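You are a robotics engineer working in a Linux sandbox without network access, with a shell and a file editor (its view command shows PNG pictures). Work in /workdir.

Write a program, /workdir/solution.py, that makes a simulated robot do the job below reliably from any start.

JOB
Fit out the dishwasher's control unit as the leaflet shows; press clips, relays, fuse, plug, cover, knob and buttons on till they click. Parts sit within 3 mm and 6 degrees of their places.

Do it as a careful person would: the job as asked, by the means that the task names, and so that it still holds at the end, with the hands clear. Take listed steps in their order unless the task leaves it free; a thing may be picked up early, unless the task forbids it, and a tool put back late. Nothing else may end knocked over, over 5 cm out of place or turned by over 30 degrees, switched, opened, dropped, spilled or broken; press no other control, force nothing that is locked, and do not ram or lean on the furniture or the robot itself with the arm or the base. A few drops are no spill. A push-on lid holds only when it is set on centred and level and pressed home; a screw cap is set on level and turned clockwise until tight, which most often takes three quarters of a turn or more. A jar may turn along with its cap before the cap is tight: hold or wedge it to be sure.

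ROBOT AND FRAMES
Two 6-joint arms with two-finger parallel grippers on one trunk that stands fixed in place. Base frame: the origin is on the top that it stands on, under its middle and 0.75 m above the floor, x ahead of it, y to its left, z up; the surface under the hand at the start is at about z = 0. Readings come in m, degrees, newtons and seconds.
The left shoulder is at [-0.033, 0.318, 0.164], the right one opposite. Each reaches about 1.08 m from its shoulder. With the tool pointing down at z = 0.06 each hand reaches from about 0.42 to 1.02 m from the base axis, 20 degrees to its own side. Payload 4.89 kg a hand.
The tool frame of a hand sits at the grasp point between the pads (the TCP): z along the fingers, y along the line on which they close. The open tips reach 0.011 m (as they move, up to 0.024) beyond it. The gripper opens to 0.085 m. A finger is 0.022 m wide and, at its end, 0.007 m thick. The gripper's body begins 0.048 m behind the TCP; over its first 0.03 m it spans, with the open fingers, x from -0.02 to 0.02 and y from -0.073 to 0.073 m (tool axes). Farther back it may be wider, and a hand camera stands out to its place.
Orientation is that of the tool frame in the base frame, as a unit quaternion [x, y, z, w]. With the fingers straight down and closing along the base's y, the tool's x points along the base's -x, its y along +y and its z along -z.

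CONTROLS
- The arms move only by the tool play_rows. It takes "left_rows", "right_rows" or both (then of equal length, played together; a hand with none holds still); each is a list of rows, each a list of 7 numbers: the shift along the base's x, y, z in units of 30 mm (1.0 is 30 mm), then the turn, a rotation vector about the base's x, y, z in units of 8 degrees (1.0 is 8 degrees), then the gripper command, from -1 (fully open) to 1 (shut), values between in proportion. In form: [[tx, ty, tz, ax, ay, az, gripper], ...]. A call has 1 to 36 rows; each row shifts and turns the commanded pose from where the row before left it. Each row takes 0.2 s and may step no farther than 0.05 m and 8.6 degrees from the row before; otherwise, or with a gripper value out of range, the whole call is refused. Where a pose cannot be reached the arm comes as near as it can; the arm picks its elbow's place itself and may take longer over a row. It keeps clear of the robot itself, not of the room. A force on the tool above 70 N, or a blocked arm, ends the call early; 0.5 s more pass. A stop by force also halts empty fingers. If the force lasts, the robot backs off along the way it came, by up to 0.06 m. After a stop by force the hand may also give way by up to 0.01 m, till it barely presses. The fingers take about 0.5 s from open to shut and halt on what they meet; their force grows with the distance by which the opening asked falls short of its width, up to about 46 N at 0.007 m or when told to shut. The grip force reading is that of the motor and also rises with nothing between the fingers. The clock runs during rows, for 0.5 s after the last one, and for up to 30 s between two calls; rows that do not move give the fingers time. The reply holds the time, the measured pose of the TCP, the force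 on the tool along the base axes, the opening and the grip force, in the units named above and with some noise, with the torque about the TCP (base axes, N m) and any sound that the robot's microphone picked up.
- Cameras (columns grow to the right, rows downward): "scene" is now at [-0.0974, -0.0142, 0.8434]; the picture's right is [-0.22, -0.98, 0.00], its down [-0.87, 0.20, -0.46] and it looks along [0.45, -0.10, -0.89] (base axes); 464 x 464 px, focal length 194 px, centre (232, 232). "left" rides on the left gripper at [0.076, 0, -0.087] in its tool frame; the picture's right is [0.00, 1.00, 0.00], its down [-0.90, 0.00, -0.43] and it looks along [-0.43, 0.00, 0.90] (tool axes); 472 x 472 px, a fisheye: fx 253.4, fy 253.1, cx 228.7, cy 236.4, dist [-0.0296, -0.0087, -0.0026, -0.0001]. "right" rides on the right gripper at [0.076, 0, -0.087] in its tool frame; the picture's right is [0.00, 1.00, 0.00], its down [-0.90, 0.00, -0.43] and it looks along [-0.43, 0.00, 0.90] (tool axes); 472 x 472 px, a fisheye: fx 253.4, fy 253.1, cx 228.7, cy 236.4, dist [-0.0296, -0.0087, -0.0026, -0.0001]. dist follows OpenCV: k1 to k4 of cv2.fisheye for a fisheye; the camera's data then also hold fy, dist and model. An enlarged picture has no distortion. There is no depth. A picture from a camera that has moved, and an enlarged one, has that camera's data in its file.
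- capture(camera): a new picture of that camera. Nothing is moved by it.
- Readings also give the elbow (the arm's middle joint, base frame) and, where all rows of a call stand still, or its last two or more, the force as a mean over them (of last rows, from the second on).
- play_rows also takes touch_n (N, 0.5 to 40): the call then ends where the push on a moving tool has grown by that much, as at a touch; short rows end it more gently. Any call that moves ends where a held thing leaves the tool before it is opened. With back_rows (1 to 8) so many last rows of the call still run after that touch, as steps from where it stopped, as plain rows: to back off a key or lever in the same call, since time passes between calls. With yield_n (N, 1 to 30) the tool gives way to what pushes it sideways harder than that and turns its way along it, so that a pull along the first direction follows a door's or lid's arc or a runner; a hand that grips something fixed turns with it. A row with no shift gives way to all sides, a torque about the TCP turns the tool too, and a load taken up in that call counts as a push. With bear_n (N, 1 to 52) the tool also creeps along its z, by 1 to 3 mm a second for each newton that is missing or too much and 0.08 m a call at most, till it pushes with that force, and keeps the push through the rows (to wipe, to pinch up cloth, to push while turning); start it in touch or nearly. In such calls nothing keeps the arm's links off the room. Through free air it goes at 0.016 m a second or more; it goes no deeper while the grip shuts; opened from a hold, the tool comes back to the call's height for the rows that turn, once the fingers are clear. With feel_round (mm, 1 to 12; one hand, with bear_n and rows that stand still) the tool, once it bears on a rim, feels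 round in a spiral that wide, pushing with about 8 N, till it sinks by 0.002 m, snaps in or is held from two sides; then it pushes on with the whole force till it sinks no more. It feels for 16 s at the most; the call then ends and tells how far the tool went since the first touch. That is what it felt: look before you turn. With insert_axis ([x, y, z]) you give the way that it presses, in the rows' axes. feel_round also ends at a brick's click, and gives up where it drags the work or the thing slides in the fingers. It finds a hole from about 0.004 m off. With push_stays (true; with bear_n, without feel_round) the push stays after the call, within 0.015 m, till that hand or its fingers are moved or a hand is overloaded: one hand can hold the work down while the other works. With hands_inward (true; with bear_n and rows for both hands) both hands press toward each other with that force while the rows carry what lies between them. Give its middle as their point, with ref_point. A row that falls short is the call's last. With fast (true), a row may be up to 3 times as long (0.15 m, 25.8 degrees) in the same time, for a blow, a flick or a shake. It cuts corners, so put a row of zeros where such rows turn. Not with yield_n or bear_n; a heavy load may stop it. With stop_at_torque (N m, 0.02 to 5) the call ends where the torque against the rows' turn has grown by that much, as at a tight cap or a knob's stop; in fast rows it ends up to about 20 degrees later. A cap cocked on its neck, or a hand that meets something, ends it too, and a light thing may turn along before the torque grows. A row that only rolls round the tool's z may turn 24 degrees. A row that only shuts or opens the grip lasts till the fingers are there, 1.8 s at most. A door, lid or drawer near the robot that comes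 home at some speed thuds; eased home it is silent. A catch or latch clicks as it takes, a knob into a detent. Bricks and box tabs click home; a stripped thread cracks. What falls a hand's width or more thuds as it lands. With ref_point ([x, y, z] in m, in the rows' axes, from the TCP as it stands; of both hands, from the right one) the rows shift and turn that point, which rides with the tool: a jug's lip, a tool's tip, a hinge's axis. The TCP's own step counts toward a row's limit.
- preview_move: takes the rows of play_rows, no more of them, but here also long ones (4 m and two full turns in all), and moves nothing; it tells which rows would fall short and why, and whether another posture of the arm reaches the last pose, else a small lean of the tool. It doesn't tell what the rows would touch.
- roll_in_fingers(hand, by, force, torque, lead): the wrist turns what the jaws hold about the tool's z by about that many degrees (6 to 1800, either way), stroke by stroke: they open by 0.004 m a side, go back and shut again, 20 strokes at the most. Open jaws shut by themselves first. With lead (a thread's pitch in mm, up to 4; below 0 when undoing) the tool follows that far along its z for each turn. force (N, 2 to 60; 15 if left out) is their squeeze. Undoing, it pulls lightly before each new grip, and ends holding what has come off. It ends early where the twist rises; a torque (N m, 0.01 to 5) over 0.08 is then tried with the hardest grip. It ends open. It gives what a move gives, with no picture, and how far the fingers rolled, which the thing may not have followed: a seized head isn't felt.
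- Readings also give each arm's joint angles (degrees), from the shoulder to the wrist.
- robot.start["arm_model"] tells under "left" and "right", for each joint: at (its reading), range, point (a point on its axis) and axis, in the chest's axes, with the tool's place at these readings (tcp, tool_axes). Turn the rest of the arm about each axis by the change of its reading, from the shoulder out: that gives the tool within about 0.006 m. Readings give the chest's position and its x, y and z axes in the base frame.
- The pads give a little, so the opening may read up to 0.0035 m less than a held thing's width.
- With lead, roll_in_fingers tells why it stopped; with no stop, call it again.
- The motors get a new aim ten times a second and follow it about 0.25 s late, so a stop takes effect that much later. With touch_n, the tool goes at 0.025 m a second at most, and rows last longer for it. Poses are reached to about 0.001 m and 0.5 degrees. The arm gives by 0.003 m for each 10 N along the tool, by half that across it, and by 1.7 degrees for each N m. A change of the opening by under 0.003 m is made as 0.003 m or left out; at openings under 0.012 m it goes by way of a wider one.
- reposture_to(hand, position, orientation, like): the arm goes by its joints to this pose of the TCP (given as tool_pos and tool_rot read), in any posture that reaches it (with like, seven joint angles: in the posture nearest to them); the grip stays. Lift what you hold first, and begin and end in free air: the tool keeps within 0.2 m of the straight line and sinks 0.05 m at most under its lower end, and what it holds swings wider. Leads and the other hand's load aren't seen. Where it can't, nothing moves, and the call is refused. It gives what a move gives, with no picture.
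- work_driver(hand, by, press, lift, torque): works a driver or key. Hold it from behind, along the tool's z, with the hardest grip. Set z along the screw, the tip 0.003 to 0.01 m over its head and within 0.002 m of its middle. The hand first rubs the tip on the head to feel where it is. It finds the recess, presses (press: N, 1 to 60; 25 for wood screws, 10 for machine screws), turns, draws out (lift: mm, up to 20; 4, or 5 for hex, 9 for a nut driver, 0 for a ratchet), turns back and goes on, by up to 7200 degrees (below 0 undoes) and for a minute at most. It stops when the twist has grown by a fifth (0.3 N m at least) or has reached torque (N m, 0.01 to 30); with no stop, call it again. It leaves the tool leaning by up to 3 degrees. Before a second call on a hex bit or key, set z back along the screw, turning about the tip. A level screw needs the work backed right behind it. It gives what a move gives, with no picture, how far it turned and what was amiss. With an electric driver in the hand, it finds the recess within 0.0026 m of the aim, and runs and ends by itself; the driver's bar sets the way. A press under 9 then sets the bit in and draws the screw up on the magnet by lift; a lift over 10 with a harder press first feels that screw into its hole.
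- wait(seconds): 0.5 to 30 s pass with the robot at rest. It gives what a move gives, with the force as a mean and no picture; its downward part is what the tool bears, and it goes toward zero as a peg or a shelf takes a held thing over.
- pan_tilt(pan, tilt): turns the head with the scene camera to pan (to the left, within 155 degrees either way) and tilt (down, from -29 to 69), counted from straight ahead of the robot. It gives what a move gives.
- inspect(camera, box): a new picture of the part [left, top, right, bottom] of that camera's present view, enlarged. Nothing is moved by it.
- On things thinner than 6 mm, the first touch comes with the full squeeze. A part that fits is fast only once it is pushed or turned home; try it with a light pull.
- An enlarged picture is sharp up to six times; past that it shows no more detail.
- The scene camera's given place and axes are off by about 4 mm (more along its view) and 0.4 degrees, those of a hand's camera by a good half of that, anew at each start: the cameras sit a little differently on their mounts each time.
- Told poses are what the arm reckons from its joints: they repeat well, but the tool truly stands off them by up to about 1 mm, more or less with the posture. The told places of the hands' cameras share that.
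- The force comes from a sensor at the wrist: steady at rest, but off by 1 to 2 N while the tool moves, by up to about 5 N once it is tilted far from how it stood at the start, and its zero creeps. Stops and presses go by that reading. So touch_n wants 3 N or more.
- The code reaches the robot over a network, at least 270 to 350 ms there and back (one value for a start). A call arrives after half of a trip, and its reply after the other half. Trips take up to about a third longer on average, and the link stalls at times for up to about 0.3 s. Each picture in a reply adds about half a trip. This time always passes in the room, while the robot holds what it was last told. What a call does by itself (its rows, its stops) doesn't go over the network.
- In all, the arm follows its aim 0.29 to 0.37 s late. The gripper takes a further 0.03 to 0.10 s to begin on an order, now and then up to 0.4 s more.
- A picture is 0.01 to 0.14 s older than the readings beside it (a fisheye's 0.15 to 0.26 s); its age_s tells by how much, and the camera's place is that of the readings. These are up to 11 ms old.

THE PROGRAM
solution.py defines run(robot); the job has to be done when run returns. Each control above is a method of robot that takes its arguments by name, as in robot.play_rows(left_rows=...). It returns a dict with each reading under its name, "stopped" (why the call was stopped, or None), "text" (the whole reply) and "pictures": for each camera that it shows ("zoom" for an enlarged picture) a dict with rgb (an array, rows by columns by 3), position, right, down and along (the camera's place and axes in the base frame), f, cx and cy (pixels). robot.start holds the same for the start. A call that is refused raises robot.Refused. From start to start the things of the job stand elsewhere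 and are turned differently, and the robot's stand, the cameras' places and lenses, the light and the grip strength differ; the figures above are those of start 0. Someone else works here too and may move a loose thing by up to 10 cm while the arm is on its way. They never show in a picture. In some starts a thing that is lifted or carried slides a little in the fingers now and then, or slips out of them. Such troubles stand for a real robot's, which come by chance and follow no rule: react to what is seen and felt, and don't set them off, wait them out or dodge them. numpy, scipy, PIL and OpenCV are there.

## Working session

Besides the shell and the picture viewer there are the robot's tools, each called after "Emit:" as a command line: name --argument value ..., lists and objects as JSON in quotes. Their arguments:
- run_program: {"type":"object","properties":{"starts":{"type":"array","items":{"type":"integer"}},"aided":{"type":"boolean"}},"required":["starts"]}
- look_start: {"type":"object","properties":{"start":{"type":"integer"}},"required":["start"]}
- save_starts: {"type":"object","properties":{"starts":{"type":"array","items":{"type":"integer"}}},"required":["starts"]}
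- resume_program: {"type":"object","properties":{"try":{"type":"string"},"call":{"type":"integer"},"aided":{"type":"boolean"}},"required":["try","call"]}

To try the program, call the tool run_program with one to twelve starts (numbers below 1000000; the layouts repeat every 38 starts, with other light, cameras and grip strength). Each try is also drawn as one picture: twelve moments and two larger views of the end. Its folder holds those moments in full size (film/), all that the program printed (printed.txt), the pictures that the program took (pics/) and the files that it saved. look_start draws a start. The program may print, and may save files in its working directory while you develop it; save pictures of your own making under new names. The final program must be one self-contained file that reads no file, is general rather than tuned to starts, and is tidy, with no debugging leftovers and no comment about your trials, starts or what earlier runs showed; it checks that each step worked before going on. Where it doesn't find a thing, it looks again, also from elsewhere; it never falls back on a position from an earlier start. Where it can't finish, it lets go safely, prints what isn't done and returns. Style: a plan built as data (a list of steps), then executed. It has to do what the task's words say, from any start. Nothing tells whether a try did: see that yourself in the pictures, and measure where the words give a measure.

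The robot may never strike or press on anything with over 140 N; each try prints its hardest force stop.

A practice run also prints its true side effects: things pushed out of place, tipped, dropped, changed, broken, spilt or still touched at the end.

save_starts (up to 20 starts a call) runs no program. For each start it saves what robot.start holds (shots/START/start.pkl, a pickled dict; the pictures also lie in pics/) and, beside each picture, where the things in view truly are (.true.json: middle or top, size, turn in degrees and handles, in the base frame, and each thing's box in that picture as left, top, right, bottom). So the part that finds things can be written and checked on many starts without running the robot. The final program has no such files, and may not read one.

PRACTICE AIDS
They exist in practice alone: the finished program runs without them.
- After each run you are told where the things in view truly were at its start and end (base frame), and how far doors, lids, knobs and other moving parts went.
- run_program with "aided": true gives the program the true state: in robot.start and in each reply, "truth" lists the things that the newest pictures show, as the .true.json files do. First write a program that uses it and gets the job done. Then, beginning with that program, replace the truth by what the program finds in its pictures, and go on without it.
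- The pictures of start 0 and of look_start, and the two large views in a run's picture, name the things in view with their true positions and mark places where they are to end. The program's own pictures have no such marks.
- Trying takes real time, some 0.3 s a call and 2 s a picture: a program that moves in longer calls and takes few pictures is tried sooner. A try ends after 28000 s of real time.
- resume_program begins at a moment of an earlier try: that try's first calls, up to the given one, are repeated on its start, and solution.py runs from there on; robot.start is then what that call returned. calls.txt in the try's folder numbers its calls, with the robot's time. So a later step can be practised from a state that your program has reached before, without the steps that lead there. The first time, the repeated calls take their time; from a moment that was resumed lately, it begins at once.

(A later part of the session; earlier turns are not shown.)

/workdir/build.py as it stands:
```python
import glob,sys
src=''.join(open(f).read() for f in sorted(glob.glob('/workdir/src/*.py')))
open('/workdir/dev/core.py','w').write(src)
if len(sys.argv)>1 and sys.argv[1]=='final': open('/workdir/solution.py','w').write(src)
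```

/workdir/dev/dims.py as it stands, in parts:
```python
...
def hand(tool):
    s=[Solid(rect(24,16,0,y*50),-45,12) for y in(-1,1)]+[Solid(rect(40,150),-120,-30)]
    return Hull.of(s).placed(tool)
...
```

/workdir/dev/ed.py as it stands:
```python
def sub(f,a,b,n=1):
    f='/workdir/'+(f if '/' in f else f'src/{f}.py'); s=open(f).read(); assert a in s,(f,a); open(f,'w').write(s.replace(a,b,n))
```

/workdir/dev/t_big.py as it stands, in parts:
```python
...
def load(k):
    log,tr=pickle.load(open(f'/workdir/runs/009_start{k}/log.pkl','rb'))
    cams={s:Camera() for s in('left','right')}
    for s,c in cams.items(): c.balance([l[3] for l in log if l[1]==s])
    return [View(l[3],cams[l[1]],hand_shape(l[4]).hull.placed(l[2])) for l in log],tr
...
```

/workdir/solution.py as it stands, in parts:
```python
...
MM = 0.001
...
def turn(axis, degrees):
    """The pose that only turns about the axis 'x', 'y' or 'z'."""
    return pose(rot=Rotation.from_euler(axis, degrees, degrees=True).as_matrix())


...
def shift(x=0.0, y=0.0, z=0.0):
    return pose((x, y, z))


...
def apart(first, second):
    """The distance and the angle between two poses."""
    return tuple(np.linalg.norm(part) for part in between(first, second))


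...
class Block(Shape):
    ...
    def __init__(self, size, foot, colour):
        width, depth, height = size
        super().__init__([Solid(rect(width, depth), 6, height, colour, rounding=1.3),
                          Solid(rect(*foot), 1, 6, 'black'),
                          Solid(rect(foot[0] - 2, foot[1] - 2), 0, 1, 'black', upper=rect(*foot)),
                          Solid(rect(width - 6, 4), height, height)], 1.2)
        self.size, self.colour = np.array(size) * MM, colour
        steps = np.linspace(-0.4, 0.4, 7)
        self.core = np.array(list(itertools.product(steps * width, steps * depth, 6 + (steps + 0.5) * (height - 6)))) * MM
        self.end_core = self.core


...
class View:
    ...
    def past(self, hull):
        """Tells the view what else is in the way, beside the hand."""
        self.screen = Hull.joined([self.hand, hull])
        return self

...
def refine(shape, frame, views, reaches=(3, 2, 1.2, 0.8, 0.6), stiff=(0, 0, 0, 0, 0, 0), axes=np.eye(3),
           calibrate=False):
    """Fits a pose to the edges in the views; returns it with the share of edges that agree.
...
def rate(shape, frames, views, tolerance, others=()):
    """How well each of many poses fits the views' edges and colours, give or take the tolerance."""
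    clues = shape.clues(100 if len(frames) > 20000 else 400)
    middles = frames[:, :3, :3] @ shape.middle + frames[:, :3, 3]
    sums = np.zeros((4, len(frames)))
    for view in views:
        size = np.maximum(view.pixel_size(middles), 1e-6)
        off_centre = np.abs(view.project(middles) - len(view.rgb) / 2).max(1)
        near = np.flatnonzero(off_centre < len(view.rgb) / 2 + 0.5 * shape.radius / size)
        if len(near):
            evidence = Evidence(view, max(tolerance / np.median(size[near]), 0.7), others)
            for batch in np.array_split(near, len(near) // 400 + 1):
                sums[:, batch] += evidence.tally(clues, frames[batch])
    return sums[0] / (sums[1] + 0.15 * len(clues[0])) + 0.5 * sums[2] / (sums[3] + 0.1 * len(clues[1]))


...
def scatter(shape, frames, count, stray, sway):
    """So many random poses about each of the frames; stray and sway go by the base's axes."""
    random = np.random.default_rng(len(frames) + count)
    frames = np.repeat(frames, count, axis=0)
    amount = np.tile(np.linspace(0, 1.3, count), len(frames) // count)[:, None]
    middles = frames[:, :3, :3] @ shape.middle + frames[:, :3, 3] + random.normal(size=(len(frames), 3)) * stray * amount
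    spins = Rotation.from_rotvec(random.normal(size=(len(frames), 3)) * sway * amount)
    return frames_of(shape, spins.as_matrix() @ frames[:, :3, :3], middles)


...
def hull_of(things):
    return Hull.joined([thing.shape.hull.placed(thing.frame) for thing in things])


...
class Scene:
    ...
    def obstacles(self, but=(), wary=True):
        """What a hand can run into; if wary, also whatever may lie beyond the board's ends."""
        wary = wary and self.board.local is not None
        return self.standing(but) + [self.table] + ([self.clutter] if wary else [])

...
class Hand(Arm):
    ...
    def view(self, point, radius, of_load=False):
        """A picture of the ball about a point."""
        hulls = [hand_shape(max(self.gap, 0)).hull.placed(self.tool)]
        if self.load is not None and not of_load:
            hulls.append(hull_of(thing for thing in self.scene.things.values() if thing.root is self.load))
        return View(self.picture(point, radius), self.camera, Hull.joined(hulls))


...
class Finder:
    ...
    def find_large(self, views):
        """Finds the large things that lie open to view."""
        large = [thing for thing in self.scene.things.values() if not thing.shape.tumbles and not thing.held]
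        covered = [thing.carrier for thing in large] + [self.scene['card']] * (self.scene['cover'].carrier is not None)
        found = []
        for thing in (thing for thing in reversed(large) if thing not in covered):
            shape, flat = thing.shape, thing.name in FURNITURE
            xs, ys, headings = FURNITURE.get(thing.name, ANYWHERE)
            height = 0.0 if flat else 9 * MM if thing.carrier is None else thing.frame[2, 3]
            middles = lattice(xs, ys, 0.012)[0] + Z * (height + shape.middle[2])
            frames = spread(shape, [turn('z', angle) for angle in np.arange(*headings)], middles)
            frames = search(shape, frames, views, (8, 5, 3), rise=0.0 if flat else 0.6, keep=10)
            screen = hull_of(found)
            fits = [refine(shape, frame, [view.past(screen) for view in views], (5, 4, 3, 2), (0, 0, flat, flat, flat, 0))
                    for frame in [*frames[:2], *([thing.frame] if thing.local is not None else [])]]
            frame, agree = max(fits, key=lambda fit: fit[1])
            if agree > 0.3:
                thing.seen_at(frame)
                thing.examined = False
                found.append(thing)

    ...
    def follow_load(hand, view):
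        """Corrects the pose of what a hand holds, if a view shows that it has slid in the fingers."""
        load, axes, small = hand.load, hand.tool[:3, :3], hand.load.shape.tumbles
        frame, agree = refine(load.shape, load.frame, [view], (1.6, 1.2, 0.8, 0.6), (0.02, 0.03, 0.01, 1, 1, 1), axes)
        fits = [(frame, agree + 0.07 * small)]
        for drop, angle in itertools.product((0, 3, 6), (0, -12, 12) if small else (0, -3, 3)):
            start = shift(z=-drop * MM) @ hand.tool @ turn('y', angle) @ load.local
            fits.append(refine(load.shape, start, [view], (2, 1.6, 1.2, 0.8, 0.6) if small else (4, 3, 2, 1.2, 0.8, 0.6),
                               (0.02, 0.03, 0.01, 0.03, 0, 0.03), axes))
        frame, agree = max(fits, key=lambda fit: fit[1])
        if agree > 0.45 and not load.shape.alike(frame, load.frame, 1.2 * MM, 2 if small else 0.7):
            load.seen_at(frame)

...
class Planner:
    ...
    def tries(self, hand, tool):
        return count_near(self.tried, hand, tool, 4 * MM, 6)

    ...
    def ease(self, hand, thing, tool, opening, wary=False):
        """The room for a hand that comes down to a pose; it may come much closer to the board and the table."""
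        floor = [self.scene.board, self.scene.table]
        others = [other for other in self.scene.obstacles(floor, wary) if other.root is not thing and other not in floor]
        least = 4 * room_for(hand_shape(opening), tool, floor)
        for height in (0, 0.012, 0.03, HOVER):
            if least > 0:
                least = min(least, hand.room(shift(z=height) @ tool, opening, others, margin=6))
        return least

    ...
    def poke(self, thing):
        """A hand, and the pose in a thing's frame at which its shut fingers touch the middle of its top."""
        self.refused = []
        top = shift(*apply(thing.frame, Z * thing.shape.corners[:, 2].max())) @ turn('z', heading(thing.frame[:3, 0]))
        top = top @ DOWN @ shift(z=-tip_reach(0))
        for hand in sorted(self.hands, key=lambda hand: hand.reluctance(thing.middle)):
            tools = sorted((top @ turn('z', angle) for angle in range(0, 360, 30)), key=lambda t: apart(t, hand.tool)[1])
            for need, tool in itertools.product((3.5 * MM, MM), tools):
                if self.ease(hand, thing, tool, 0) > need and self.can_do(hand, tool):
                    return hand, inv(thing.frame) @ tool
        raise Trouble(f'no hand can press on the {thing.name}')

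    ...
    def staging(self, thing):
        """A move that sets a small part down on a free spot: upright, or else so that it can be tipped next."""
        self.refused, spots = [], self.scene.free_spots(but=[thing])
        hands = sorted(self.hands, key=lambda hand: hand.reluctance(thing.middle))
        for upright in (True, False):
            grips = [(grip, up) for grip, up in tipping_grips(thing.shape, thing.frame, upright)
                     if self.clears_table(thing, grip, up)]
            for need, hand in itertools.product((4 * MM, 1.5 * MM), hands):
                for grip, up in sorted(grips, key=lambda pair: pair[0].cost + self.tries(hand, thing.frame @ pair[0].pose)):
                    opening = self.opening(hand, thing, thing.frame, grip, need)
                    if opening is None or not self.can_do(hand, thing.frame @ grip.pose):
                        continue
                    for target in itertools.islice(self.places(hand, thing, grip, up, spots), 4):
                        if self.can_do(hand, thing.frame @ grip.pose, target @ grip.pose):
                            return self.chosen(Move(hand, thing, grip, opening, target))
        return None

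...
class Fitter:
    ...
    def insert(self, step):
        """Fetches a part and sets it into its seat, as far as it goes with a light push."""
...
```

```bash
cd /workdir && python - <<'E'
import sys; sys.path.insert(0,'dev')
from ed import sub
sub('c_shapes',"""        self.core = np.array(list(itertools.product(steps * width, steps * depth, 6 + (steps + 0.5) * (height - 6)))) * MM
        self.end_core = self.core
""","""        levels = 6 + (steps + 0.5) * (height - 6)
        self.core = self.end_core = np.array(list(itertools.product(steps * width, steps * depth, levels))) * MM
""")
sub('e_search',"""    middles = frames[:, :3, :3] @ shape.middle + frames[:, :3, 3] + random.normal(size=(len(frames), 3)) * stray * amount
""","""    middles = frames[:, :3, :3] @ shape.middle + frames[:, :3, 3]
    middles = middles + random.normal(size=(len(frames), 3)) * stray * amount
""")
sub('i_finder',"""            screen = hull_of(found)
            fits = [refine(shape, frame, [view.past(screen) for view in views], (5, 4, 3, 2), (0, 0, flat, flat, flat, 0))
""","""            screen, stiff = hull_of(found), (0, 0, flat, flat, flat, 0)
            fits = [refine(shape, frame, [view.past(screen) for view in views], (5, 4, 3, 2), stiff)
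""")
sub('i_finder',"""        for drop, angle in itertools.product((0, 3, 6), (0, -12, 12) if small else (0, -3, 3)):
            start = shift(z=-drop * MM) @ hand.tool @ turn('y', angle) @ load.local
            fits.append(refine(load.shape, start, [view], (2, 1.6, 1.2, 0.8, 0.6) if small else (4, 3, 2, 1.2, 0.8, 0.6),
                               (0.02, 0.03, 0.01, 0.03, 0, 0.03), axes))
""","""        reaches = (2, 1.6, 1.2, 0.8, 0.6) if small else (4, 3, 2, 1.2, 0.8, 0.6)
        for drop, angle in itertools.product((0, 3, 6), (0, -12, 12) if small else (0, -3, 3)):
            start = shift(z=-drop * MM) @ hand.tool @ turn('y', angle) @ load.local
            fits.append(refine(load.shape, start, [view], reaches, (0.02, 0.03, 0.01, 0.03, 0, 0.03), axes))
""")
sub('j_planner',"""        others = [other for other in self.scene.obstacles(floor, wary) if other.root is not thing and other not in floor]
""","""        others = [other for other in self.scene.obstacles(floor, wary)
                  if other.root is not thing and other not in floor]
""")
sub('j_planner',"""            tools = sorted((top @ turn('z', angle) for angle in range(0, 360, 30)), key=lambda t: apart(t, hand.tool)[1])
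""","""            tools = sorted((top @ turn('z', angle) for angle in range(0, 360, 30)),
                           key=lambda tool: apart(tool, hand.tool)[1])
""")
sub('j_planner',"""                for grip, up in sorted(grips, key=lambda pair: pair[0].cost + self.tries(hand, thing.frame @ pair[0].pose)):
""","""                ranked = sorted(grips, key=lambda pair: pair[0].cost + self.tries(hand, thing.frame @ pair[0].pose))
                for grip, up in ranked:
""")
E
python build.py && python build.py final && awk 'length>120' solution.py | wc -l && cd dev && python dry.py "[0,1,13,26]" 0 && sed -i "s/^test('028_start75'.*/test('028_start75','s13','red button',841,880)/" t_top.py && python t_top.py; cd ..; grep -n "^import\|^from" solution.py; sed -n '/^class Fitter/,/def lay_in/p' solution.py; cp solution.py dev/final_031.py
```

```text
0
0 OK  21 12s  
1 OK  21 9s  
13 OK  22 12s  
26 OK  18 6s  
028_start75 8 False [] others [] 1s
028_start75 8 True [[-2.0, 1.0, -3.0], [277.0, -130.0, -53.0]] others [] 1s
028_start75 8 False [] others [] 1s
028_start75 8 True [[1.0, -2.0, 2.0], [295.0, 168.0, 5.0], [-9.0, 4.0, -5.0]] others [] 1s
6:import functools
7:import itertools
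8:from collections import Counter
9:from typing import NamedTuple
11:import cv2
12:import numpy as np
13:from scipy.spatial.transform import Rotation
class Fitter:
    """Carries out the steps; each action returns whether its step is done."""

    def __init__(self, robot):
        self.scene = Scene(all_shapes())
        self.hands = right, left = [Hand(robot, side, self.scene) for side in ('right', 'left')]
        right.partner, left.partner = left, right
        self.finder, self.planner = Finder(self.scene, self.hands), Planner(self.scene, self.hands)
        self.presses = Counter()

    def carry_out(self, step):
        part = self.scene[step.part]
        for attempt in range(1, ATTEMPTS + 1):
            try:
                if getattr(self, step.action)(step):
                    return True
            except Trouble as trouble:
                print(f'{step.part}: {trouble}')
                self.recover()
                part.examined = False
            if attempt % 3 == 0 and part.shape.tumbles and part.carrier is None and not part.clicked:
                part.local = None  # it may have been mistaken, so it is searched for afresh
        return False

    def place(self, step):
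        """Sets the housing level on the board, near its place, with room about it."""
        housing = self.scene[step.part]
        self.finder.locate(housing)
        place = self.seat(step)
        distance, angle = apart(housing.frame, place)
        if distance < 0.035 and angle < 4 and lean(housing.frame[:3, 2]) < 1.2:
            return True

        def in_the_way(part):
            need = 0.02 if part.shape.tumbles else 4 * MM
            return part.local is not None and room_for(housing.shape, place, [part]) < need

        for part in filter(in_the_way, [self.scene[other.part] for other in PLAN if other is not step]):
            self.finder.locate(part)
            if in_the_way(part):
                self.stage(part)
        others = self.scene.standing(but=[housing, self.scene.board])
        targets = [place @ shift(x, y) for x in (0, 0.01, 0.02, -0.015) for y in (0, -0.012)]
        rooms = [room_for(housing.shape, target, others) for target in targets]
        move = self.planner.direct(housing, [(target, 100 * max(0, 0.03 - room) + 20 * apart(target, place)[0])
                                             for target, room in zip(targets, rooms) if room > 5 * MM])
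        if move is None:
            raise Trouble('no hand can move the housing')
        self.pick(move)
        self.put_down(move)
        return False

    def lay_in(self, step):
```

Emit:
run_program --starts '[114,115,118,122,127,129,144,146,147,151]'

```text
start 114: the program ran to its end; ended at 1169 s after 645 calls; force stops 0; side effects: none; picture: runs/031_start114/film.png
truly, at the start (base frame, m): control housing middle [0.268, -0.12, 0.028], turned -90.0 degrees; circuit card middle [0.263, 0.145, 0.044], turned 93.0 degrees; white clip middle [0.356, -0.372, 0.016], turned 59.0 degrees; white clip middle [0.434, -0.37, 0.007], turned -37.0 degrees; blue relay middle [0.413, 0.189, 0.018], turned 73.0 degrees; blue relay middle [0.469, -0.082, 0.009], turned -68.0 degrees; orange relay middle [0.452, -0.188, 0.011], turned 105.0 degrees; fuse middle [0.471, -0.008, 0.007], turned 65.0 degrees; coding plug middle [0.385, -0.128, 0.023], turned -90.0 degrees; control cover middle [0.268, -0.375, 0.036], turned -90.0 degrees; program knob middle [0.385, -0.21, 0.019], turned -90.0 degrees; green button middle [0.385, -0.28, 0.017], turned -90.0 degrees; red button middle [0.452, -0.312, 0.008], turned -47.0 degrees; teal napkin middle [0.42, -0.605, 0.019], its own corners [[0.491, -0.613, 0.002], [0.465, -0.687, 0.001], [0.424, -0.636, 0.049], [0.442, -0.522, 0.001]], 26% lying open; control unit parts board middle [0.31, -0.13, 0.009], turned -90.0 degrees; control unit leaflet middle [0.62, -0.128, 0.133], turned -88.0 degrees
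truly, at the end (base frame, m): control housing middle [0.268, -0.121, 0.028], turned -90.0 degrees; circuit card middle [0.268, -0.138, 0.051], turned -90.0 degrees; white clip middle [0.225, -0.064, 0.034], turned 54.0 degrees; white clip middle [0.312, -0.212, 0.034], turned -32.0 degrees; blue relay middle [0.3, -0.118, 0.041], turned 90.0 degrees; blue relay middle [0.3, -0.08, 0.041], turned -90.0 degrees; orange relay middle [0.3, -0.16, 0.043], turned -90.0 degrees; fuse middle [0.26, -0.08, 0.04], turned 90.0 degrees; coding plug middle [0.272, -0.198, 0.04], turned -90.0 degrees; control cover middle [0.268, -0.121, 0.056], turned -90.0 degrees; program knob middle [0.23, -0.108, 0.078], turned -90.0 degrees; green button middle [0.23, -0.156, 0.075], turned -82.0 degrees; red button middle [0.23, -0.19, 0.075], turned 116.0 degrees; teal napkin middle [0.42, -0.605, 0.019], its own corners [[0.491, -0.613, 0.002], [0.465, -0.687, 0.001], [0.424, -0.636, 0.049], [0.442, -0.522, 0.001]], 26% lying open; green shorts middle [0.502, 0.379, 0.031], its own corners (two of the hem, then the upper outer ends) [[0.542, 0.425, 0.001], [0.436, 0.406, 0.001], [0.424, 0.394, 0.034], [0.499, 0.484, 0.002]], the middle of its top edge [0.422, 0.344, 0.057], 22% lying open
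second blue relay: something is in the way
the control unit is fitted out

start 115: the program ran to its end; ended at 1054 s after 578 calls; force stops 0; side effects: none; picture: runs/031_start115/film.png
truly, at the start (base frame, m): control housing middle [0.231, -0.015, 0.026], turned 171.0 degrees; circuit card middle [0.162, 0.168, 0.035], turned 98.0 degrees; white clip middle [0.429, -0.279, 0.007], turned 84.0 degrees; white clip middle [0.377, -0.293, 0.016], turned -141.0 degrees; blue relay middle [0.381, 0.272, 0.018], turned -23.0 degrees; blue relay middle [0.476, 0.169, 0.009], turned -76.0 degrees; orange relay middle [0.42, 0.14, 0.02], turned 148.0 degrees; fuse middle [0.488, 0.098, 0.007], turned 14.0 degrees; coding plug middle [0.381, -0.027, 0.023], turned -90.0 degrees; control cover middle [0.264, -0.274, 0.036], turned -90.0 degrees; program knob middle [0.381, -0.109, 0.019], turned -90.0 degrees; green button middle [0.381, -0.179, 0.017], turned -90.0 degrees; red button middle [0.438, -0.162, 0.008], turned 56.0 degrees; teal napkin middle [0.419, -0.506, 0.019], its own corners [[0.491, -0.514, 0.002], [0.465, -0.587, 0.001], [0.424, -0.536, 0.049], [0.442, -0.422, 0.001]], 26% lying open; control unit leaflet middle [0.572, -0.144, 0.133], turned -88.0 degrees; control unit parts board middle [0.306, -0.029, 0.009], turned -90.0 degrees
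truly, at the end (base frame, m): control housing middle [0.266, -0.018, 0.028], turned -90.0 degrees; circuit card middle [0.266, -0.035, 0.051], turned -90.0 degrees; white clip middle [0.311, -0.109, 0.034], turned -114.0 degrees; white clip middle [0.222, 0.039, 0.034], turned -138.0 degrees; blue relay middle [0.298, 0.023, 0.041], turned -90.0 degrees; blue relay middle [0.298, -0.016, 0.042], turned -90.0 degrees; orange relay middle [0.298, -0.057, 0.043], turned 90.0 degrees; fuse middle [0.258, 0.023, 0.04], turned -90.0 degrees; coding plug middle [0.27, -0.095, 0.039], turned -90.0 degrees; control cover middle [0.266, -0.018, 0.056], turned -90.0 degrees; program knob middle [0.228, -0.005, 0.078], turned -90.0 degrees; green button middle [0.228, -0.053, 0.075], turned -87.0 degrees; red button middle [0.228, -0.087, 0.075], turned 55.0 degrees; teal napkin middle [0.419, -0.506, 0.019], its own corners [[0.491, -0.514, 0.002], [0.465, -0.587, 0.001], [0.424, -0.536, 0.049], [0.442, -0.422, 0.001]], 26% lying open; green shorts middle [0.502, 0.479, 0.031], its own corners (two of the hem, then the upper outer ends) [[0.543, 0.525, 0.001], [0.436, 0.505, 0.001], [0.424, 0.494, 0.034], [0.499, 0.584, 0.002]], the middle of its top edge [0.422, 0.444, 0.057], 22% lying open
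the control unit is fitted out

start 118: the program ran to its end; ended at 973 s after 533 calls; force stops 0; side effects: none; picture: runs/031_start118/film.png
truly, at the start (base frame, m): control housing middle [0.224, -0.155, 0.026], turned 162.0 degrees; circuit card middle [0.233, 0.12, 0.044], turned 150.0 degrees; white clip middle [0.413, -0.416, 0.016], turned -84.0 degrees; white clip middle [0.441, -0.381, 0.007], turned -83.0 degrees; blue relay middle [0.412, 0.162, 0.018], turned -81.0 degrees; blue relay middle [0.424, -0.115, 0.018], turned -97.0 degrees; orange relay middle [0.44, -0.255, 0.011], turned -177.0 degrees; fuse middle [0.444, -0.186, 0.007], turned -118.0 degrees; coding plug middle [0.383, -0.126, 0.023], turned -90.0 degrees; control cover middle [0.267, -0.373, 0.036], turned -90.0 degrees; program knob middle [0.384, -0.208, 0.019], turned -90.0 degrees; green button middle [0.384, -0.278, 0.017], turned -90.0 degrees; red button middle [0.467, -0.125, 0.008], turned 79.0 degrees; teal napkin middle [0.419, -0.606, 0.019], its own corners [[0.491, -0.614, 0.002], [0.465, -0.687, 0.001], [0.424, -0.636, 0.049], [0.442, -0.522, 0.001]], 26% lying open; control unit leaflet middle [0.616, -0.215, 0.133], turned -92.0 degrees; control unit parts board middle [0.308, -0.128, 0.009], turned -90.0 degrees
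truly, at the end (base frame, m): control housing middle [0.267, -0.119, 0.028], turned -90.0 degrees; circuit card middle [0.266, -0.136, 0.051], turned -90.0 degrees; white clip middle [0.222, -0.063, 0.034], turned -78.0 degrees; white clip middle [0.312, -0.21, 0.034], turned 72.0 degrees; blue relay middle [0.298, -0.078, 0.042], turned -89.0 degrees; blue relay middle [0.298, -0.116, 0.042], turned -90.0 degrees; orange relay middle [0.299, -0.158, 0.043], turned -89.0 degrees; fuse middle [0.258, -0.078, 0.041], turned -90.0 degrees; coding plug middle [0.271, -0.196, 0.039], turned -90.0 degrees; control cover middle [0.267, -0.119, 0.056], turned -89.0 degrees; program knob middle [0.228, -0.107, 0.078], turned -72.0 degrees; green button middle [0.229, -0.155, 0.075], turned -88.0 degrees; red button middle [0.229, -0.189, 0.075], turned 82.0 degrees; teal napkin middle [0.419, -0.606, 0.019], its own corners [[0.491, -0.614, 0.002], [0.465, -0.687, 0.001], [0.424, -0.636, 0.049], [0.442, -0.522, 0.001]], 26% lying open; green shorts middle [0.502, 0.379, 0.031], its own corners (two of the hem, then the upper outer ends) [[0.543, 0.425, 0.001], [0.436, 0.405, 0.001], [0.424, 0.394, 0.034], [0.499, 0.484, 0.002]], the middle of its top edge [0.422, 0.344, 0.057], 22% lying open
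the control unit is fitted out

start 122: the program ran to its end; ended at 969 s after 541 calls; force stops 0; side effects: none; picture: runs/031_start122/film.png
truly, at the start (base frame, m): control housing middle [0.191, -0.121, 0.026], turned 130.0 degrees; circuit card middle [0.24, 0.119, 0.044], turned -123.0 degrees; white clip middle [0.435, -0.395, 0.007], turned 91.0 degrees; white clip middle [0.4, -0.431, 0.016], turned -177.0 degrees; blue relay middle [0.424, 0.119, 0.018], turned -55.0 degrees; blue relay middle [0.473, -0.084, 0.009], turned -60.0 degrees; orange relay middle [0.468, 0.044, 0.011], turned 126.0 degrees; fuse middle [0.46, -0.007, 0.007], turned -89.0 degrees; coding plug middle [0.385, -0.128, 0.023], turned -90.0 degrees; control cover middle [0.268, -0.375, 0.036], turned -90.0 degrees; program knob middle [0.385, -0.21, 0.019], turned -90.0 degrees; green button middle [0.385, -0.28, 0.017], turned -90.0 degrees; red button middle [0.462, -0.214, 0.008], turned 28.0 degrees; control unit leaflet middle [0.605, -0.131, 0.133], turned -89.0 degrees; teal napkin middle [0.419, -0.606, 0.019], its own corners [[0.491, -0.614, 0.002], [0.465, -0.687, 0.001], [0.424, -0.636, 0.049], [0.442, -0.522, 0.001]], 26% lying open; control unit parts board middle [0.31, -0.13, 0.009], turned -90.0 degrees
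truly, at the end (base frame, m): control housing middle [0.266, -0.129, 0.028], turned -90.0 degrees; circuit card middle [0.266, -0.146, 0.051], turned -90.0 degrees; white clip middle [0.31, -0.22, 0.034], turned -41.0 degrees; white clip middle [0.222, -0.072, 0.034], turned -168.0 degrees; blue relay middle [0.298, -0.126, 0.042], turned -90.0 degrees; blue relay middle [0.298, -0.088, 0.041], turned -90.0 degrees; orange relay middle [0.298, -0.168, 0.043], turned 90.0 degrees; fuse middle [0.258, -0.088, 0.04], turned 90.0 degrees; coding plug middle [0.27, -0.206, 0.039], turned -89.0 degrees; control cover middle [0.266, -0.129, 0.056], turned -90.0 degrees; program knob middle [0.228, -0.116, 0.078], turned -89.0 degrees; green button middle [0.228, -0.164, 0.075], turned -90.0 degrees; red button middle [0.228, -0.198, 0.075], turned 28.0 degrees; teal napkin middle [0.419, -0.606, 0.019], its own corners [[0.491, -0.614, 0.002], [0.465, -0.687, 0.001], [0.424, -0.636, 0.049], [0.442, -0.522, 0.001]], 26% lying open; green shorts middle [0.502, 0.379, 0.031], its own corners (two of the hem, then the upper outer ends) [[0.543, 0.425, 0.001], [0.436, 0.405, 0.001], [0.424, 0.394, 0.034], [0.499, 0.484, 0.002]], the middle of its top edge [0.422, 0.344, 0.057], 22% lying open
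the control unit is fitted out

start 127: the program ran to its end; ended at 1171 s after 667 calls; force stops 0; side effects: none; picture: runs/031_start127/film.png
truly, at the start (base frame, m): control housing middle [0.213, -0.082, 0.027], turned 137.0 degrees; circuit card middle [0.221, 0.19, 0.041], turned 2.0 degrees; white clip middle [0.395, -0.403, 0.016], turned 131.0 degrees; white clip middle [0.361, -0.41, 0.016], turned 42.0 degrees; blue relay middle [0.412, 0.178, 0.018], turned 162.0 degrees; blue relay middle [0.446, 0.047, 0.009], turned 38.0 degrees; orange relay middle [0.44, -0.159, 0.015], turned 123.0 degrees; fuse middle [0.449, -0.21, 0.007], turned 70.0 degrees; coding plug middle [0.385, -0.128, 0.023], turned -90.0 degrees; control cover middle [0.268, -0.375, 0.036], turned -90.0 degrees; program knob middle [0.385, -0.21, 0.019], turned -90.0 degrees; green button middle [0.385, -0.28, 0.017], turned -90.0 degrees; red button middle [0.454, -0.289, 0.008], turned 165.0 degrees; teal napkin middle [0.419, -0.606, 0.019], its own corners [[0.491, -0.614, 0.002], [0.465, -0.687, 0.001], [0.424, -0.636, 0.049], [0.442, -0.522, 0.001]], 26% lying open; control unit leaflet middle [0.586, -0.176, 0.133], turned -88.0 degrees; control unit parts board middle [0.31, -0.13, 0.009], turned -90.0 degrees
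truly, at the end (base frame, m): control housing middle [0.269, -0.118, 0.028], turned -91.0 degrees; circuit card middle [0.268, -0.135, 0.051], turned -91.0 degrees; white clip middle [0.311, -0.21, 0.034], turned 134.0 degrees; white clip middle [0.226, -0.06, 0.034], turned 46.0 degrees; blue relay middle [0.3, -0.116, 0.041], turned 89.0 degrees; blue relay middle [0.301, -0.078, 0.041], turned 89.0 degrees; orange relay middle [0.3, -0.158, 0.043], turned -91.0 degrees; fuse middle [0.261, -0.077, 0.04], turned -91.0 degrees; coding plug middle [0.271, -0.195, 0.039], turned -91.0 degrees; control cover middle [0.269, -0.118, 0.056], turned -91.0 degrees; program knob middle [0.23, -0.105, 0.078], turned -91.0 degrees; green button middle [0.23, -0.153, 0.075], turned -88.0 degrees; red button middle [0.229, -0.187, 0.075], turned -136.0 degrees; teal napkin middle [0.419, -0.606, 0.019], its own corners [[0.491, -0.614, 0.002], [0.465, -0.687, 0.001], [0.424, -0.636, 0.049], [0.442, -0.522, 0.001]], 26% lying open; green shorts middle [0.502, 0.378, 0.031], its own corners (two of the hem, then the upper outer ends) [[0.543, 0.425, 0.001], [0.436, 0.405, 0.001], [0.424, 0.394, 0.034], [0.499, 0.484, 0.002]], the middle of its top edge [0.422, 0.344, 0.057], 22% lying open
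first blue relay: the first blue relay slipped out
first blue relay: the fingers met something on their way to the first blue relay
the control unit is fitted out

start 129: the program ran to its end; ended at 1086 s after 624 calls; force stops 0; side effects: none; picture: runs/031_start129/film.png
truly, at the start (base frame, m): control housing middle [0.204, -0.168, 0.026], turned -6.0 degrees; circuit card middle [0.205, 0.165, 0.041], turned -112.0 degrees; white clip middle [0.387, -0.422, 0.016], turned 92.0 degrees; white clip middle [0.434, -0.421, 0.007], turned -92.0 degrees; blue relay middle [0.345, 0.105, 0.018], turned 75.0 degrees; blue relay middle [0.424, -0.144, 0.018], turned 155.0 degrees; orange relay middle [0.476, -0.298, 0.011], turned 74.0 degrees; fuse middle [0.466, -0.129, 0.007], turned 34.0 degrees; coding plug middle [0.385, -0.128, 0.023], turned -90.0 degrees; control cover middle [0.268, -0.375, 0.036], turned -90.0 degrees; program knob middle [0.385, -0.21, 0.019], turned -90.0 degrees; green button middle [0.385, -0.28, 0.017], turned -90.0 degrees; red button middle [0.448, -0.225, 0.008], turned 87.0 degrees; teal napkin middle [0.419, -0.606, 0.019], its own corners [[0.491, -0.614, 0.002], [0.465, -0.687, 0.001], [0.424, -0.636, 0.049], [0.442, -0.522, 0.001]], 26% lying open; control unit leaflet middle [0.602, -0.121, 0.133], turned -91.0 degrees; control unit parts board middle [0.31, -0.13, 0.009], turned -90.0 degrees
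truly, at the end (base frame, m): control housing middle [0.268, -0.12, 0.028], turned -90.0 degrees; circuit card middle [0.267, -0.137, 0.051], turned -90.0 degrees; white clip middle [0.224, -0.063, 0.034], turned 99.0 degrees; white clip middle [0.312, -0.211, 0.034], turned 137.0 degrees; blue relay middle [0.299, -0.079, 0.041], turned 91.0 degrees; blue relay middle [0.299, -0.117, 0.041], turned -89.0 degrees; orange relay middle [0.299, -0.159, 0.043], turned -90.0 degrees; fuse middle [0.259, -0.079, 0.04], turned -90.0 degrees; coding plug middle [0.271, -0.197, 0.039], turned -90.0 degrees; control cover middle [0.268, -0.12, 0.056], turned -90.0 degrees; program knob middle [0.229, -0.107, 0.078], turned -84.0 degrees; green button middle [0.229, -0.155, 0.075], turned -89.0 degrees; red button middle [0.229, -0.189, 0.075], turned 87.0 degrees; teal napkin middle [0.419, -0.606, 0.019], its own corners [[0.491, -0.614, 0.002], [0.465, -0.687, 0.001], [0.424, -0.636, 0.049], [0.442, -0.522, 0.001]], 26% lying open; green shorts middle [0.502, 0.379, 0.031], its own corners (two of the hem, then the upper outer ends) [[0.543, 0.425, 0.001], [0.436, 0.405, 0.001], [0.424, 0.394, 0.034], [0.499, 0.484, 0.002]], the middle of its top edge [0.422, 0.344, 0.057], 22% lying open
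the control unit is fitted out

start 144: the program ran to its end; ended at 1196 s after 647 calls; force stops 0; side effects: none; picture: runs/031_start144/film.png
truly, at the start (base frame, m): control housing middle [0.2, -0.099, 0.025], turned 151.0 degrees; circuit card middle [0.189, 0.15, 0.04], turned 41.0 degrees; white clip middle [0.434, -0.446, 0.007], turned -85.0 degrees; white clip middle [0.383, -0.427, 0.016], turned -90.0 degrees; blue relay middle [0.356, 0.173, 0.018], turned 140.0 degrees; blue relay middle [0.437, -0.092, 0.013], turned -141.0 degrees; orange relay middle [0.459, 0.019, 0.011], turned -127.0 degrees; fuse middle [0.47, 0.071, 0.007], turned -88.0 degrees; coding plug middle [0.383, -0.127, 0.023], turned -90.0 degrees; control cover middle [0.266, -0.375, 0.036], turned -90.0 degrees; program knob middle [0.383, -0.209, 0.019], turned -90.0 degrees; green button middle [0.383, -0.279, 0.017], turned -90.0 degrees; red button middle [0.439, -0.298, 0.009], turned -99.0 degrees; control unit leaflet middle [0.612, -0.03, 0.133], turned -93.0 degrees; teal napkin middle [0.42, -0.605, 0.019], its own corners [[0.491, -0.613, 0.002], [0.465, -0.687, 0.001], [0.424, -0.636, 0.049], [0.442, -0.522, 0.001]], 26% lying open; control unit parts board middle [0.308, -0.129, 0.009], turned -90.0 degrees
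truly, at the end (base frame, m): control housing middle [0.265, -0.12, 0.028], turned -91.0 degrees; circuit card middle [0.265, -0.138, 0.051], turned -91.0 degrees; white clip middle [0.309, -0.212, 0.034], turned -89.0 degrees; white clip middle [0.222, -0.063, 0.034], turned -87.0 degrees; blue relay middle [0.297, -0.08, 0.041], turned 89.0 degrees; blue relay middle [0.297, -0.118, 0.041], turned -91.0 degrees; orange relay middle [0.297, -0.16, 0.043], turned -90.0 degrees; fuse middle [0.257, -0.08, 0.04], turned 89.0 degrees; coding plug middle [0.268, -0.198, 0.04], turned -91.0 degrees; control cover middle [0.265, -0.12, 0.056], turned -91.0 degrees; program knob middle [0.227, -0.107, 0.078], turned -88.0 degrees; green button middle [0.227, -0.155, 0.075], turned -88.0 degrees; red button middle [0.226, -0.189, 0.075], turned 49.0 degrees; teal napkin middle [0.42, -0.605, 0.019], its own corners [[0.491, -0.613, 0.002], [0.465, -0.687, 0.001], [0.424, -0.636, 0.049], [0.442, -0.522, 0.001]], 26% lying open; green shorts middle [0.502, 0.379, 0.031], its own corners (two of the hem, then the upper outer ends) [[0.542, 0.425, 0.001], [0.436, 0.406, 0.001], [0.424, 0.394, 0.034], [0.499, 0.484, 0.002]], the middle of its top edge [0.422, 0.344, 0.057], 22% lying open
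card: the card slipped out
red button: the fingers did not get hold of the red button
the control unit is fitted out

start 146: the program ran to its end; ended at 1131 s after 611 calls; force stops 0; side effects: none; picture: runs/031_start146/film.png
truly, at the start (base frame, m): control housing middle [0.199, -0.11, 0.025], turned 157.0 degrees; circuit card middle [0.206, 0.144, 0.042], turned 36.0 degrees; white clip middle [0.449, -0.446, 0.007], turned -144.0 degrees; white clip middle [0.42, -0.358, 0.016], turned -29.0 degrees; blue relay middle [0.421, 0.136, 0.018], turned -72.0 degrees; blue relay middle [0.473, -0.21, 0.009], turned 132.0 degrees; orange relay middle [0.474, -0.083, 0.011], turned 115.0 degrees; fuse middle [0.476, -0.028, 0.007], turned -92.0 degrees; coding plug middle [0.385, -0.128, 0.023], turned -90.0 degrees; control cover middle [0.268, -0.375, 0.036], turned -90.0 degrees; program knob middle [0.385, -0.21, 0.019], turned -90.0 degrees; green button middle [0.385, -0.28, 0.017], turned -90.0 degrees; red button middle [0.467, -0.266, 0.008], turned -109.0 degrees; control unit leaflet middle [0.612, -0.125, 0.133], turned -91.0 degrees; teal napkin middle [0.419, -0.606, 0.019], its own corners [[0.491, -0.614, 0.002], [0.465, -0.687, 0.001], [0.424, -0.636, 0.049], [0.442, -0.522, 0.001]], 26% lying open; control unit parts board middle [0.31, -0.13, 0.009], turned -90.0 degrees
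truly, at the end (base frame, m): control housing middle [0.268, -0.119, 0.028], turned -90.0 degrees; circuit card middle [0.267, -0.136, 0.051], turned -90.0 degrees; white clip middle [0.312, -0.21, 0.034], turned 111.0 degrees; white clip middle [0.224, -0.062, 0.034], turned -21.0 degrees; blue relay middle [0.299, -0.116, 0.041], turned -90.0 degrees; blue relay middle [0.299, -0.078, 0.041], turned -90.0 degrees; orange relay middle [0.299, -0.158, 0.043], turned -90.0 degrees; fuse middle [0.259, -0.078, 0.04], turned -90.0 degrees; coding plug middle [0.271, -0.196, 0.04], turned -90.0 degrees; control cover middle [0.268, -0.119, 0.056], turned -90.0 degrees; program knob middle [0.229, -0.106, 0.078], turned -84.0 degrees; green button middle [0.229, -0.154, 0.075], turned -89.0 degrees; red button middle [0.229, -0.188, 0.075], turned -107.0 degrees; teal napkin middle [0.419, -0.606, 0.019], its own corners [[0.491, -0.614, 0.002], [0.465, -0.687, 0.001], [0.424, -0.636, 0.049], [0.442, -0.522, 0.001]], 26% lying open; green shorts middle [0.502, 0.379, 0.031], its own corners (two of the hem, then the upper outer ends) [[0.543, 0.425, 0.001], [0.436, 0.405, 0.001], [0.424, 0.394, 0.034], [0.499, 0.484, 0.002]], the middle of its top edge [0.422, 0.344, 0.057], 22% lying open
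the control unit is fitted out

start 147: the program ran to its end; ended at 1259 s after 713 calls; force stops 0; side effects: none; picture: runs/031_start147/film.png
truly, at the start (base frame, m): control housing middle [0.199, 0.0, 0.025], turned -18.0 degrees; circuit card middle [0.238, 0.215, 0.044], turned -174.0 degrees; white clip middle [0.416, -0.253, 0.016], turned 5.0 degrees; white clip middle [0.373, -0.312, 0.016], turned -59.0 degrees; blue relay middle [0.422, 0.202, 0.018], turned 71.0 degrees; blue relay middle [0.347, 0.004, 0.018], turned 3.0 degrees; orange relay middle [0.442, -0.157, 0.014], turned -81.0 degrees; fuse middle [0.464, 0.049, 0.007], turned 92.0 degrees; coding plug middle [0.385, -0.028, 0.023], turned -90.0 degrees; control cover middle [0.268, -0.275, 0.036], turned -90.0 degrees; program knob middle [0.385, -0.11, 0.019], turned -90.0 degrees; green button middle [0.385, -0.18, 0.017], turned -90.0 degrees; red button middle [0.454, -0.021, 0.008], turned 43.0 degrees; teal napkin middle [0.419, -0.506, 0.019], its own corners [[0.491, -0.514, 0.002], [0.465, -0.587, 0.001], [0.424, -0.536, 0.049], [0.442, -0.422, 0.001]], 26% lying open; control unit leaflet middle [0.603, -0.056, 0.133], turned -90.0 degrees; control unit parts board middle [0.31, -0.03, 0.009], turned -90.0 degrees
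truly, at the end (base frame, m): control housing middle [0.268, -0.019, 0.028], turned -90.0 degrees; circuit card middle [0.268, -0.037, 0.051], turned -90.0 degrees; white clip middle [0.312, -0.11, 0.034], turned 2.0 degrees; white clip middle [0.225, 0.038, 0.034], turned -61.0 degrees; blue relay middle [0.3, -0.017, 0.041], turned -90.0 degrees; blue relay middle [0.3, 0.021, 0.041], turned 90.0 degrees; orange relay middle [0.3, -0.059, 0.043], turned -90.0 degrees; fuse middle [0.26, 0.021, 0.04], turned -90.0 degrees; coding plug middle [0.272, -0.097, 0.039], turned -90.0 degrees; control cover middle [0.268, -0.019, 0.056], turned -90.0 degrees; program knob middle [0.23, -0.007, 0.078], turned -87.0 degrees; green button middle [0.23, -0.055, 0.075], turned -85.0 degrees; red button middle [0.23, -0.089, 0.075], turned -75.0 degrees; teal napkin middle [0.419, -0.506, 0.019], its own corners [[0.491, -0.514, 0.002], [0.465, -0.587, 0.001], [0.424, -0.536, 0.049], [0.442, -0.422, 0.001]], 26% lying open; green shorts middle [0.502, 0.479, 0.031], its own corners (two of the hem, then the upper outer ends) [[0.543, 0.525, 0.001], [0.436, 0.505, 0.001], [0.424, 0.494, 0.034], [0.499, 0.584, 0.002]], the middle of its top edge [0.422, 0.444, 0.057], 22% lying open
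fuse: something is in the way
fuse: the fingers did not get hold of the fuse
the control unit is fitted out

start 151: the program ran to its end; ended at 1056 s after 590 calls; force stops 0; side effects: none; picture: runs/031_start151/film.png
truly, at the start (base frame, m): control housing middle [0.268, -0.12, 0.028], turned -90.0 degrees; circuit card middle [0.224, 0.145, 0.044], turned 42.0 degrees; white clip middle [0.433, -0.363, 0.007], turned -28.0 degrees; white clip middle [0.357, -0.365, 0.016], turned -65.0 degrees; blue relay middle [0.415, 0.164, 0.018], turned -29.0 degrees; blue relay middle [0.443, -0.16, 0.009], turned -16.0 degrees; orange relay middle [0.441, -0.019, 0.014], turned -78.0 degrees; fuse middle [0.424, 0.019, 0.016], turned 3.0 degrees; coding plug middle [0.385, -0.128, 0.023], turned -90.0 degrees; control cover middle [0.268, -0.375, 0.036], turned -90.0 degrees; program knob middle [0.385, -0.21, 0.019], turned -90.0 degrees; green button middle [0.385, -0.28, 0.017], turned -90.0 degrees; red button middle [0.46, -0.068, 0.008], turned -147.0 degrees; control unit leaflet middle [0.611, -0.141, 0.133], turned -87.0 degrees; teal napkin middle [0.419, -0.606, 0.019], its own corners [[0.491, -0.614, 0.002], [0.465, -0.687, 0.001], [0.424, -0.636, 0.049], [0.442, -0.522, 0.001]], 26% lying open; control unit parts board middle [0.31, -0.13, 0.009], turned -90.0 degrees
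truly, at the end (base frame, m): control housing middle [0.268, -0.12, 0.028], turned -90.0 degrees; circuit card middle [0.267, -0.137, 0.051], turned -90.0 degrees; white clip middle [0.311, -0.212, 0.034], turned -32.0 degrees; white clip middle [0.224, -0.063, 0.034], turned -61.0 degrees; blue relay middle [0.3, -0.08, 0.041], turned -90.0 degrees; blue relay middle [0.299, -0.117, 0.041], turned -90.0 degrees; orange relay middle [0.299, -0.159, 0.043], turned 90.0 degrees; fuse middle [0.26, -0.08, 0.04], turned 90.0 degrees; coding plug middle [0.271, -0.197, 0.04], turned -90.0 degrees; control cover middle [0.268, -0.12, 0.056], turned -90.0 degrees; program knob middle [0.23, -0.107, 0.078], turned -89.0 degrees; green button middle [0.229, -0.155, 0.075], turned -89.0 degrees; red button middle [0.229, -0.189, 0.075], turned -145.0 degrees; teal napkin middle [0.419, -0.606, 0.019], its own corners [[0.491, -0.614, 0.002], [0.465, -0.687, 0.001], [0.424, -0.636, 0.049], [0.442, -0.522, 0.001]], 26% lying open; green shorts middle [0.502, 0.379, 0.031], its own corners (two of the hem, then the upper outer ends) [[0.543, 0.425, 0.001], [0.436, 0.405, 0.001], [0.424, 0.394, 0.034], [0.499, 0.484, 0.002]], the middle of its top edge [0.422, 0.344, 0.057], 22% lying open
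the control unit is fitted out
```

```bash
cd /workdir; ls runs/031_start118 runs/031_start118/film; grep -h "knob" runs/02[5-8]_*/trace.txt | grep -c .; for r in runs/026_* runs/028_start7[167]; do echo $r; awk '/move . knob/{f=1} f&&/^#/{print} /STEP knob/{f=0}' $r/trace.txt | grep "grip \[\|pressed\|confirm knob\|examine knob" | cut -c1-120; done 2>/dev/null | head -70
```

```text
runs/031_start118:
calls.txt
film
film.png
pics
printed.txt
solution.py

runs/031_start118/film:
00_0s.png
01_48s.png
02_74s.png
03_125s.png
04_177s.png
05_222s.png
06_316s.png
07_397s.png
08_548s.png
09_752s.png
10_834s.png
11_973s.png
108
runs/026_start20
#   confirm knob 0.79 err[0.4, -0.4, -1.6] lean2/0 yaw-90/-90.0
#   grip [0. 0. 0.] [0. 0. 0.] err[0.1, -0.3, -1.8] lean0/2 yaw-90/-91.0
#   pressed True grip calls 3 moved [-0.8 -0.5 -1.3] turned [ 0.8 -0.2 -0. ]
#   confirm knob 0.81 err[1.0, 0.1, -2.1] lean0/0 yaw-90/-91.0
runs/026_start40
runs/026_start43
#   confirm knob 0.77 err[-0.1, -0.1, -0.0] lean0/0 yaw-90/-90.0
#   grip [0. 0. 0.] [0. 0. 0.] err[0.3, 0.0, -0.1] lean0/0 yaw-90/-90.0
#   pressed True grip calls 4 moved [-0.9 -1.1 -0.9] turned [-0.4 -0.1 -0.1]
#   confirm knob 0.82 err[-0.4, 0.1, -0.5] lean0/0 yaw-92/-90.0
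runs/026_start44
runs/026_start47
#   confirm knob 0.8 err[-0.7, 0.0, -0.0] lean0/0 yaw-89/-90.0
#   grip [0. 0. 0.] [0. 0. 0.] err[-0.8, 0.3, -0.0] lean0/1 yaw-90/-92.0
#   pressed True grip calls 2 moved [ 0.6 -0.4 -4.3] turned [ 0.2  0.2 -0. ]
#   confirm knob 0.83 err[-0.5, 0.2, -0.6] lean0/0 yaw-95/-92.0
runs/026_start48
#   confirm knob 0.79 err[0.1, -0.2, -0.0] lean0/0 yaw-91/-90.0
#   grip [0. 0. 0.] [0. 0. 0.] err[0.6, 0.4, -0.1] lean0/0 yaw-90/-90.0
#   pressed True grip calls 4 moved [ 0.  -0.5 -1.2] turned [-0.4 -0.2  0.1]
#   confirm knob 0.82 err[0.4, -0.5, -0.6] lean0/0 yaw-95/-90.0
runs/026_start49
#   confirm knob 0.8 err[-0.6, -0.1, -0.0] lean0/0 yaw-91/-90.0
#   grip [0. 0. 0.] [0. 0. 0.] err[-0.4, -0.4, -0.6] lean0/0 yaw-90/-89.0
#   pressed True grip calls 4 moved [-0.4 -0.8 -4.2] turned [-0.3  0.1 -0.1]
#   confirm knob 0.86 err[-0.3, -1.1, -0.7] lean1/0 yaw-97/-88.0
runs/026_start50
#   confirm knob 0.78 err[-0.5, 0.7, -0.0] lean0/0 yaw-90/-90.0
#   grip [0. 0. 0.] [0. 0. 0.] err[-0.7, -0.2, -0.6] lean0/1 yaw-90/-90.0
#   pressed True grip calls 4 moved [-0.8 -0.6 -1.1] turned [-0.4 -0.1 -0.1]
#   confirm knob 0.84 err[-0.7, 0.5, -0.7] lean0/0 yaw-97/-90.0
runs/028_start71
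#   confirm knob 0.75 err[-0.6, -0.0, -0.1] lean0/0 yaw-90/-90.0
#   grip [0. 0. 0.] [0. 0. 0.] err[0.3, 0.3, 0.6] lean0/0 yaw-91/-91.0
#   pressed True grip calls 4 moved [-0.6 -0.8 -0.9] turned [ 0.1  0.2 -0.1]
#   confirm knob 0.81 err[-0.1, -0.4, -0.3] lean0/0 yaw-90/-90.0
runs/028_start76
#   confirm knob 0.75 err[0.3, -0.2, -0.0] lean0/0 yaw-89/-90.0
#   grip [0. 0. 0.] [0. 0. 0.] err[0.3, -0.0, 0.0] lean0/0 yaw7/6.0
#   pressed True grip calls 2 moved [ 0.2  0.1 -1.4] turned [ 0.1  0.1 -0. ]
#   confirm knob 0.7 err[0.5, -0.5, -0.7] lean0/0 yaw5/6.0
runs/028_start77
#   confirm knob 0.77 err[0.1, -0.4, -0.0] lean0/0 yaw-90/-90.0
#   grip [0. 0. 0.] [0. 0. 0.] err[0.2, 0.1, 0.5] lean0/0 yaw-90/-90.0
#   pressed True grip calls 4 moved [-0.1 -0.7 -1.2] turned [ 0.1 -0.   0.1]
#   confirm knob 0.82 err[0.3, -0.2, -0.6] lean0/0 yaw-101/-91.0
```

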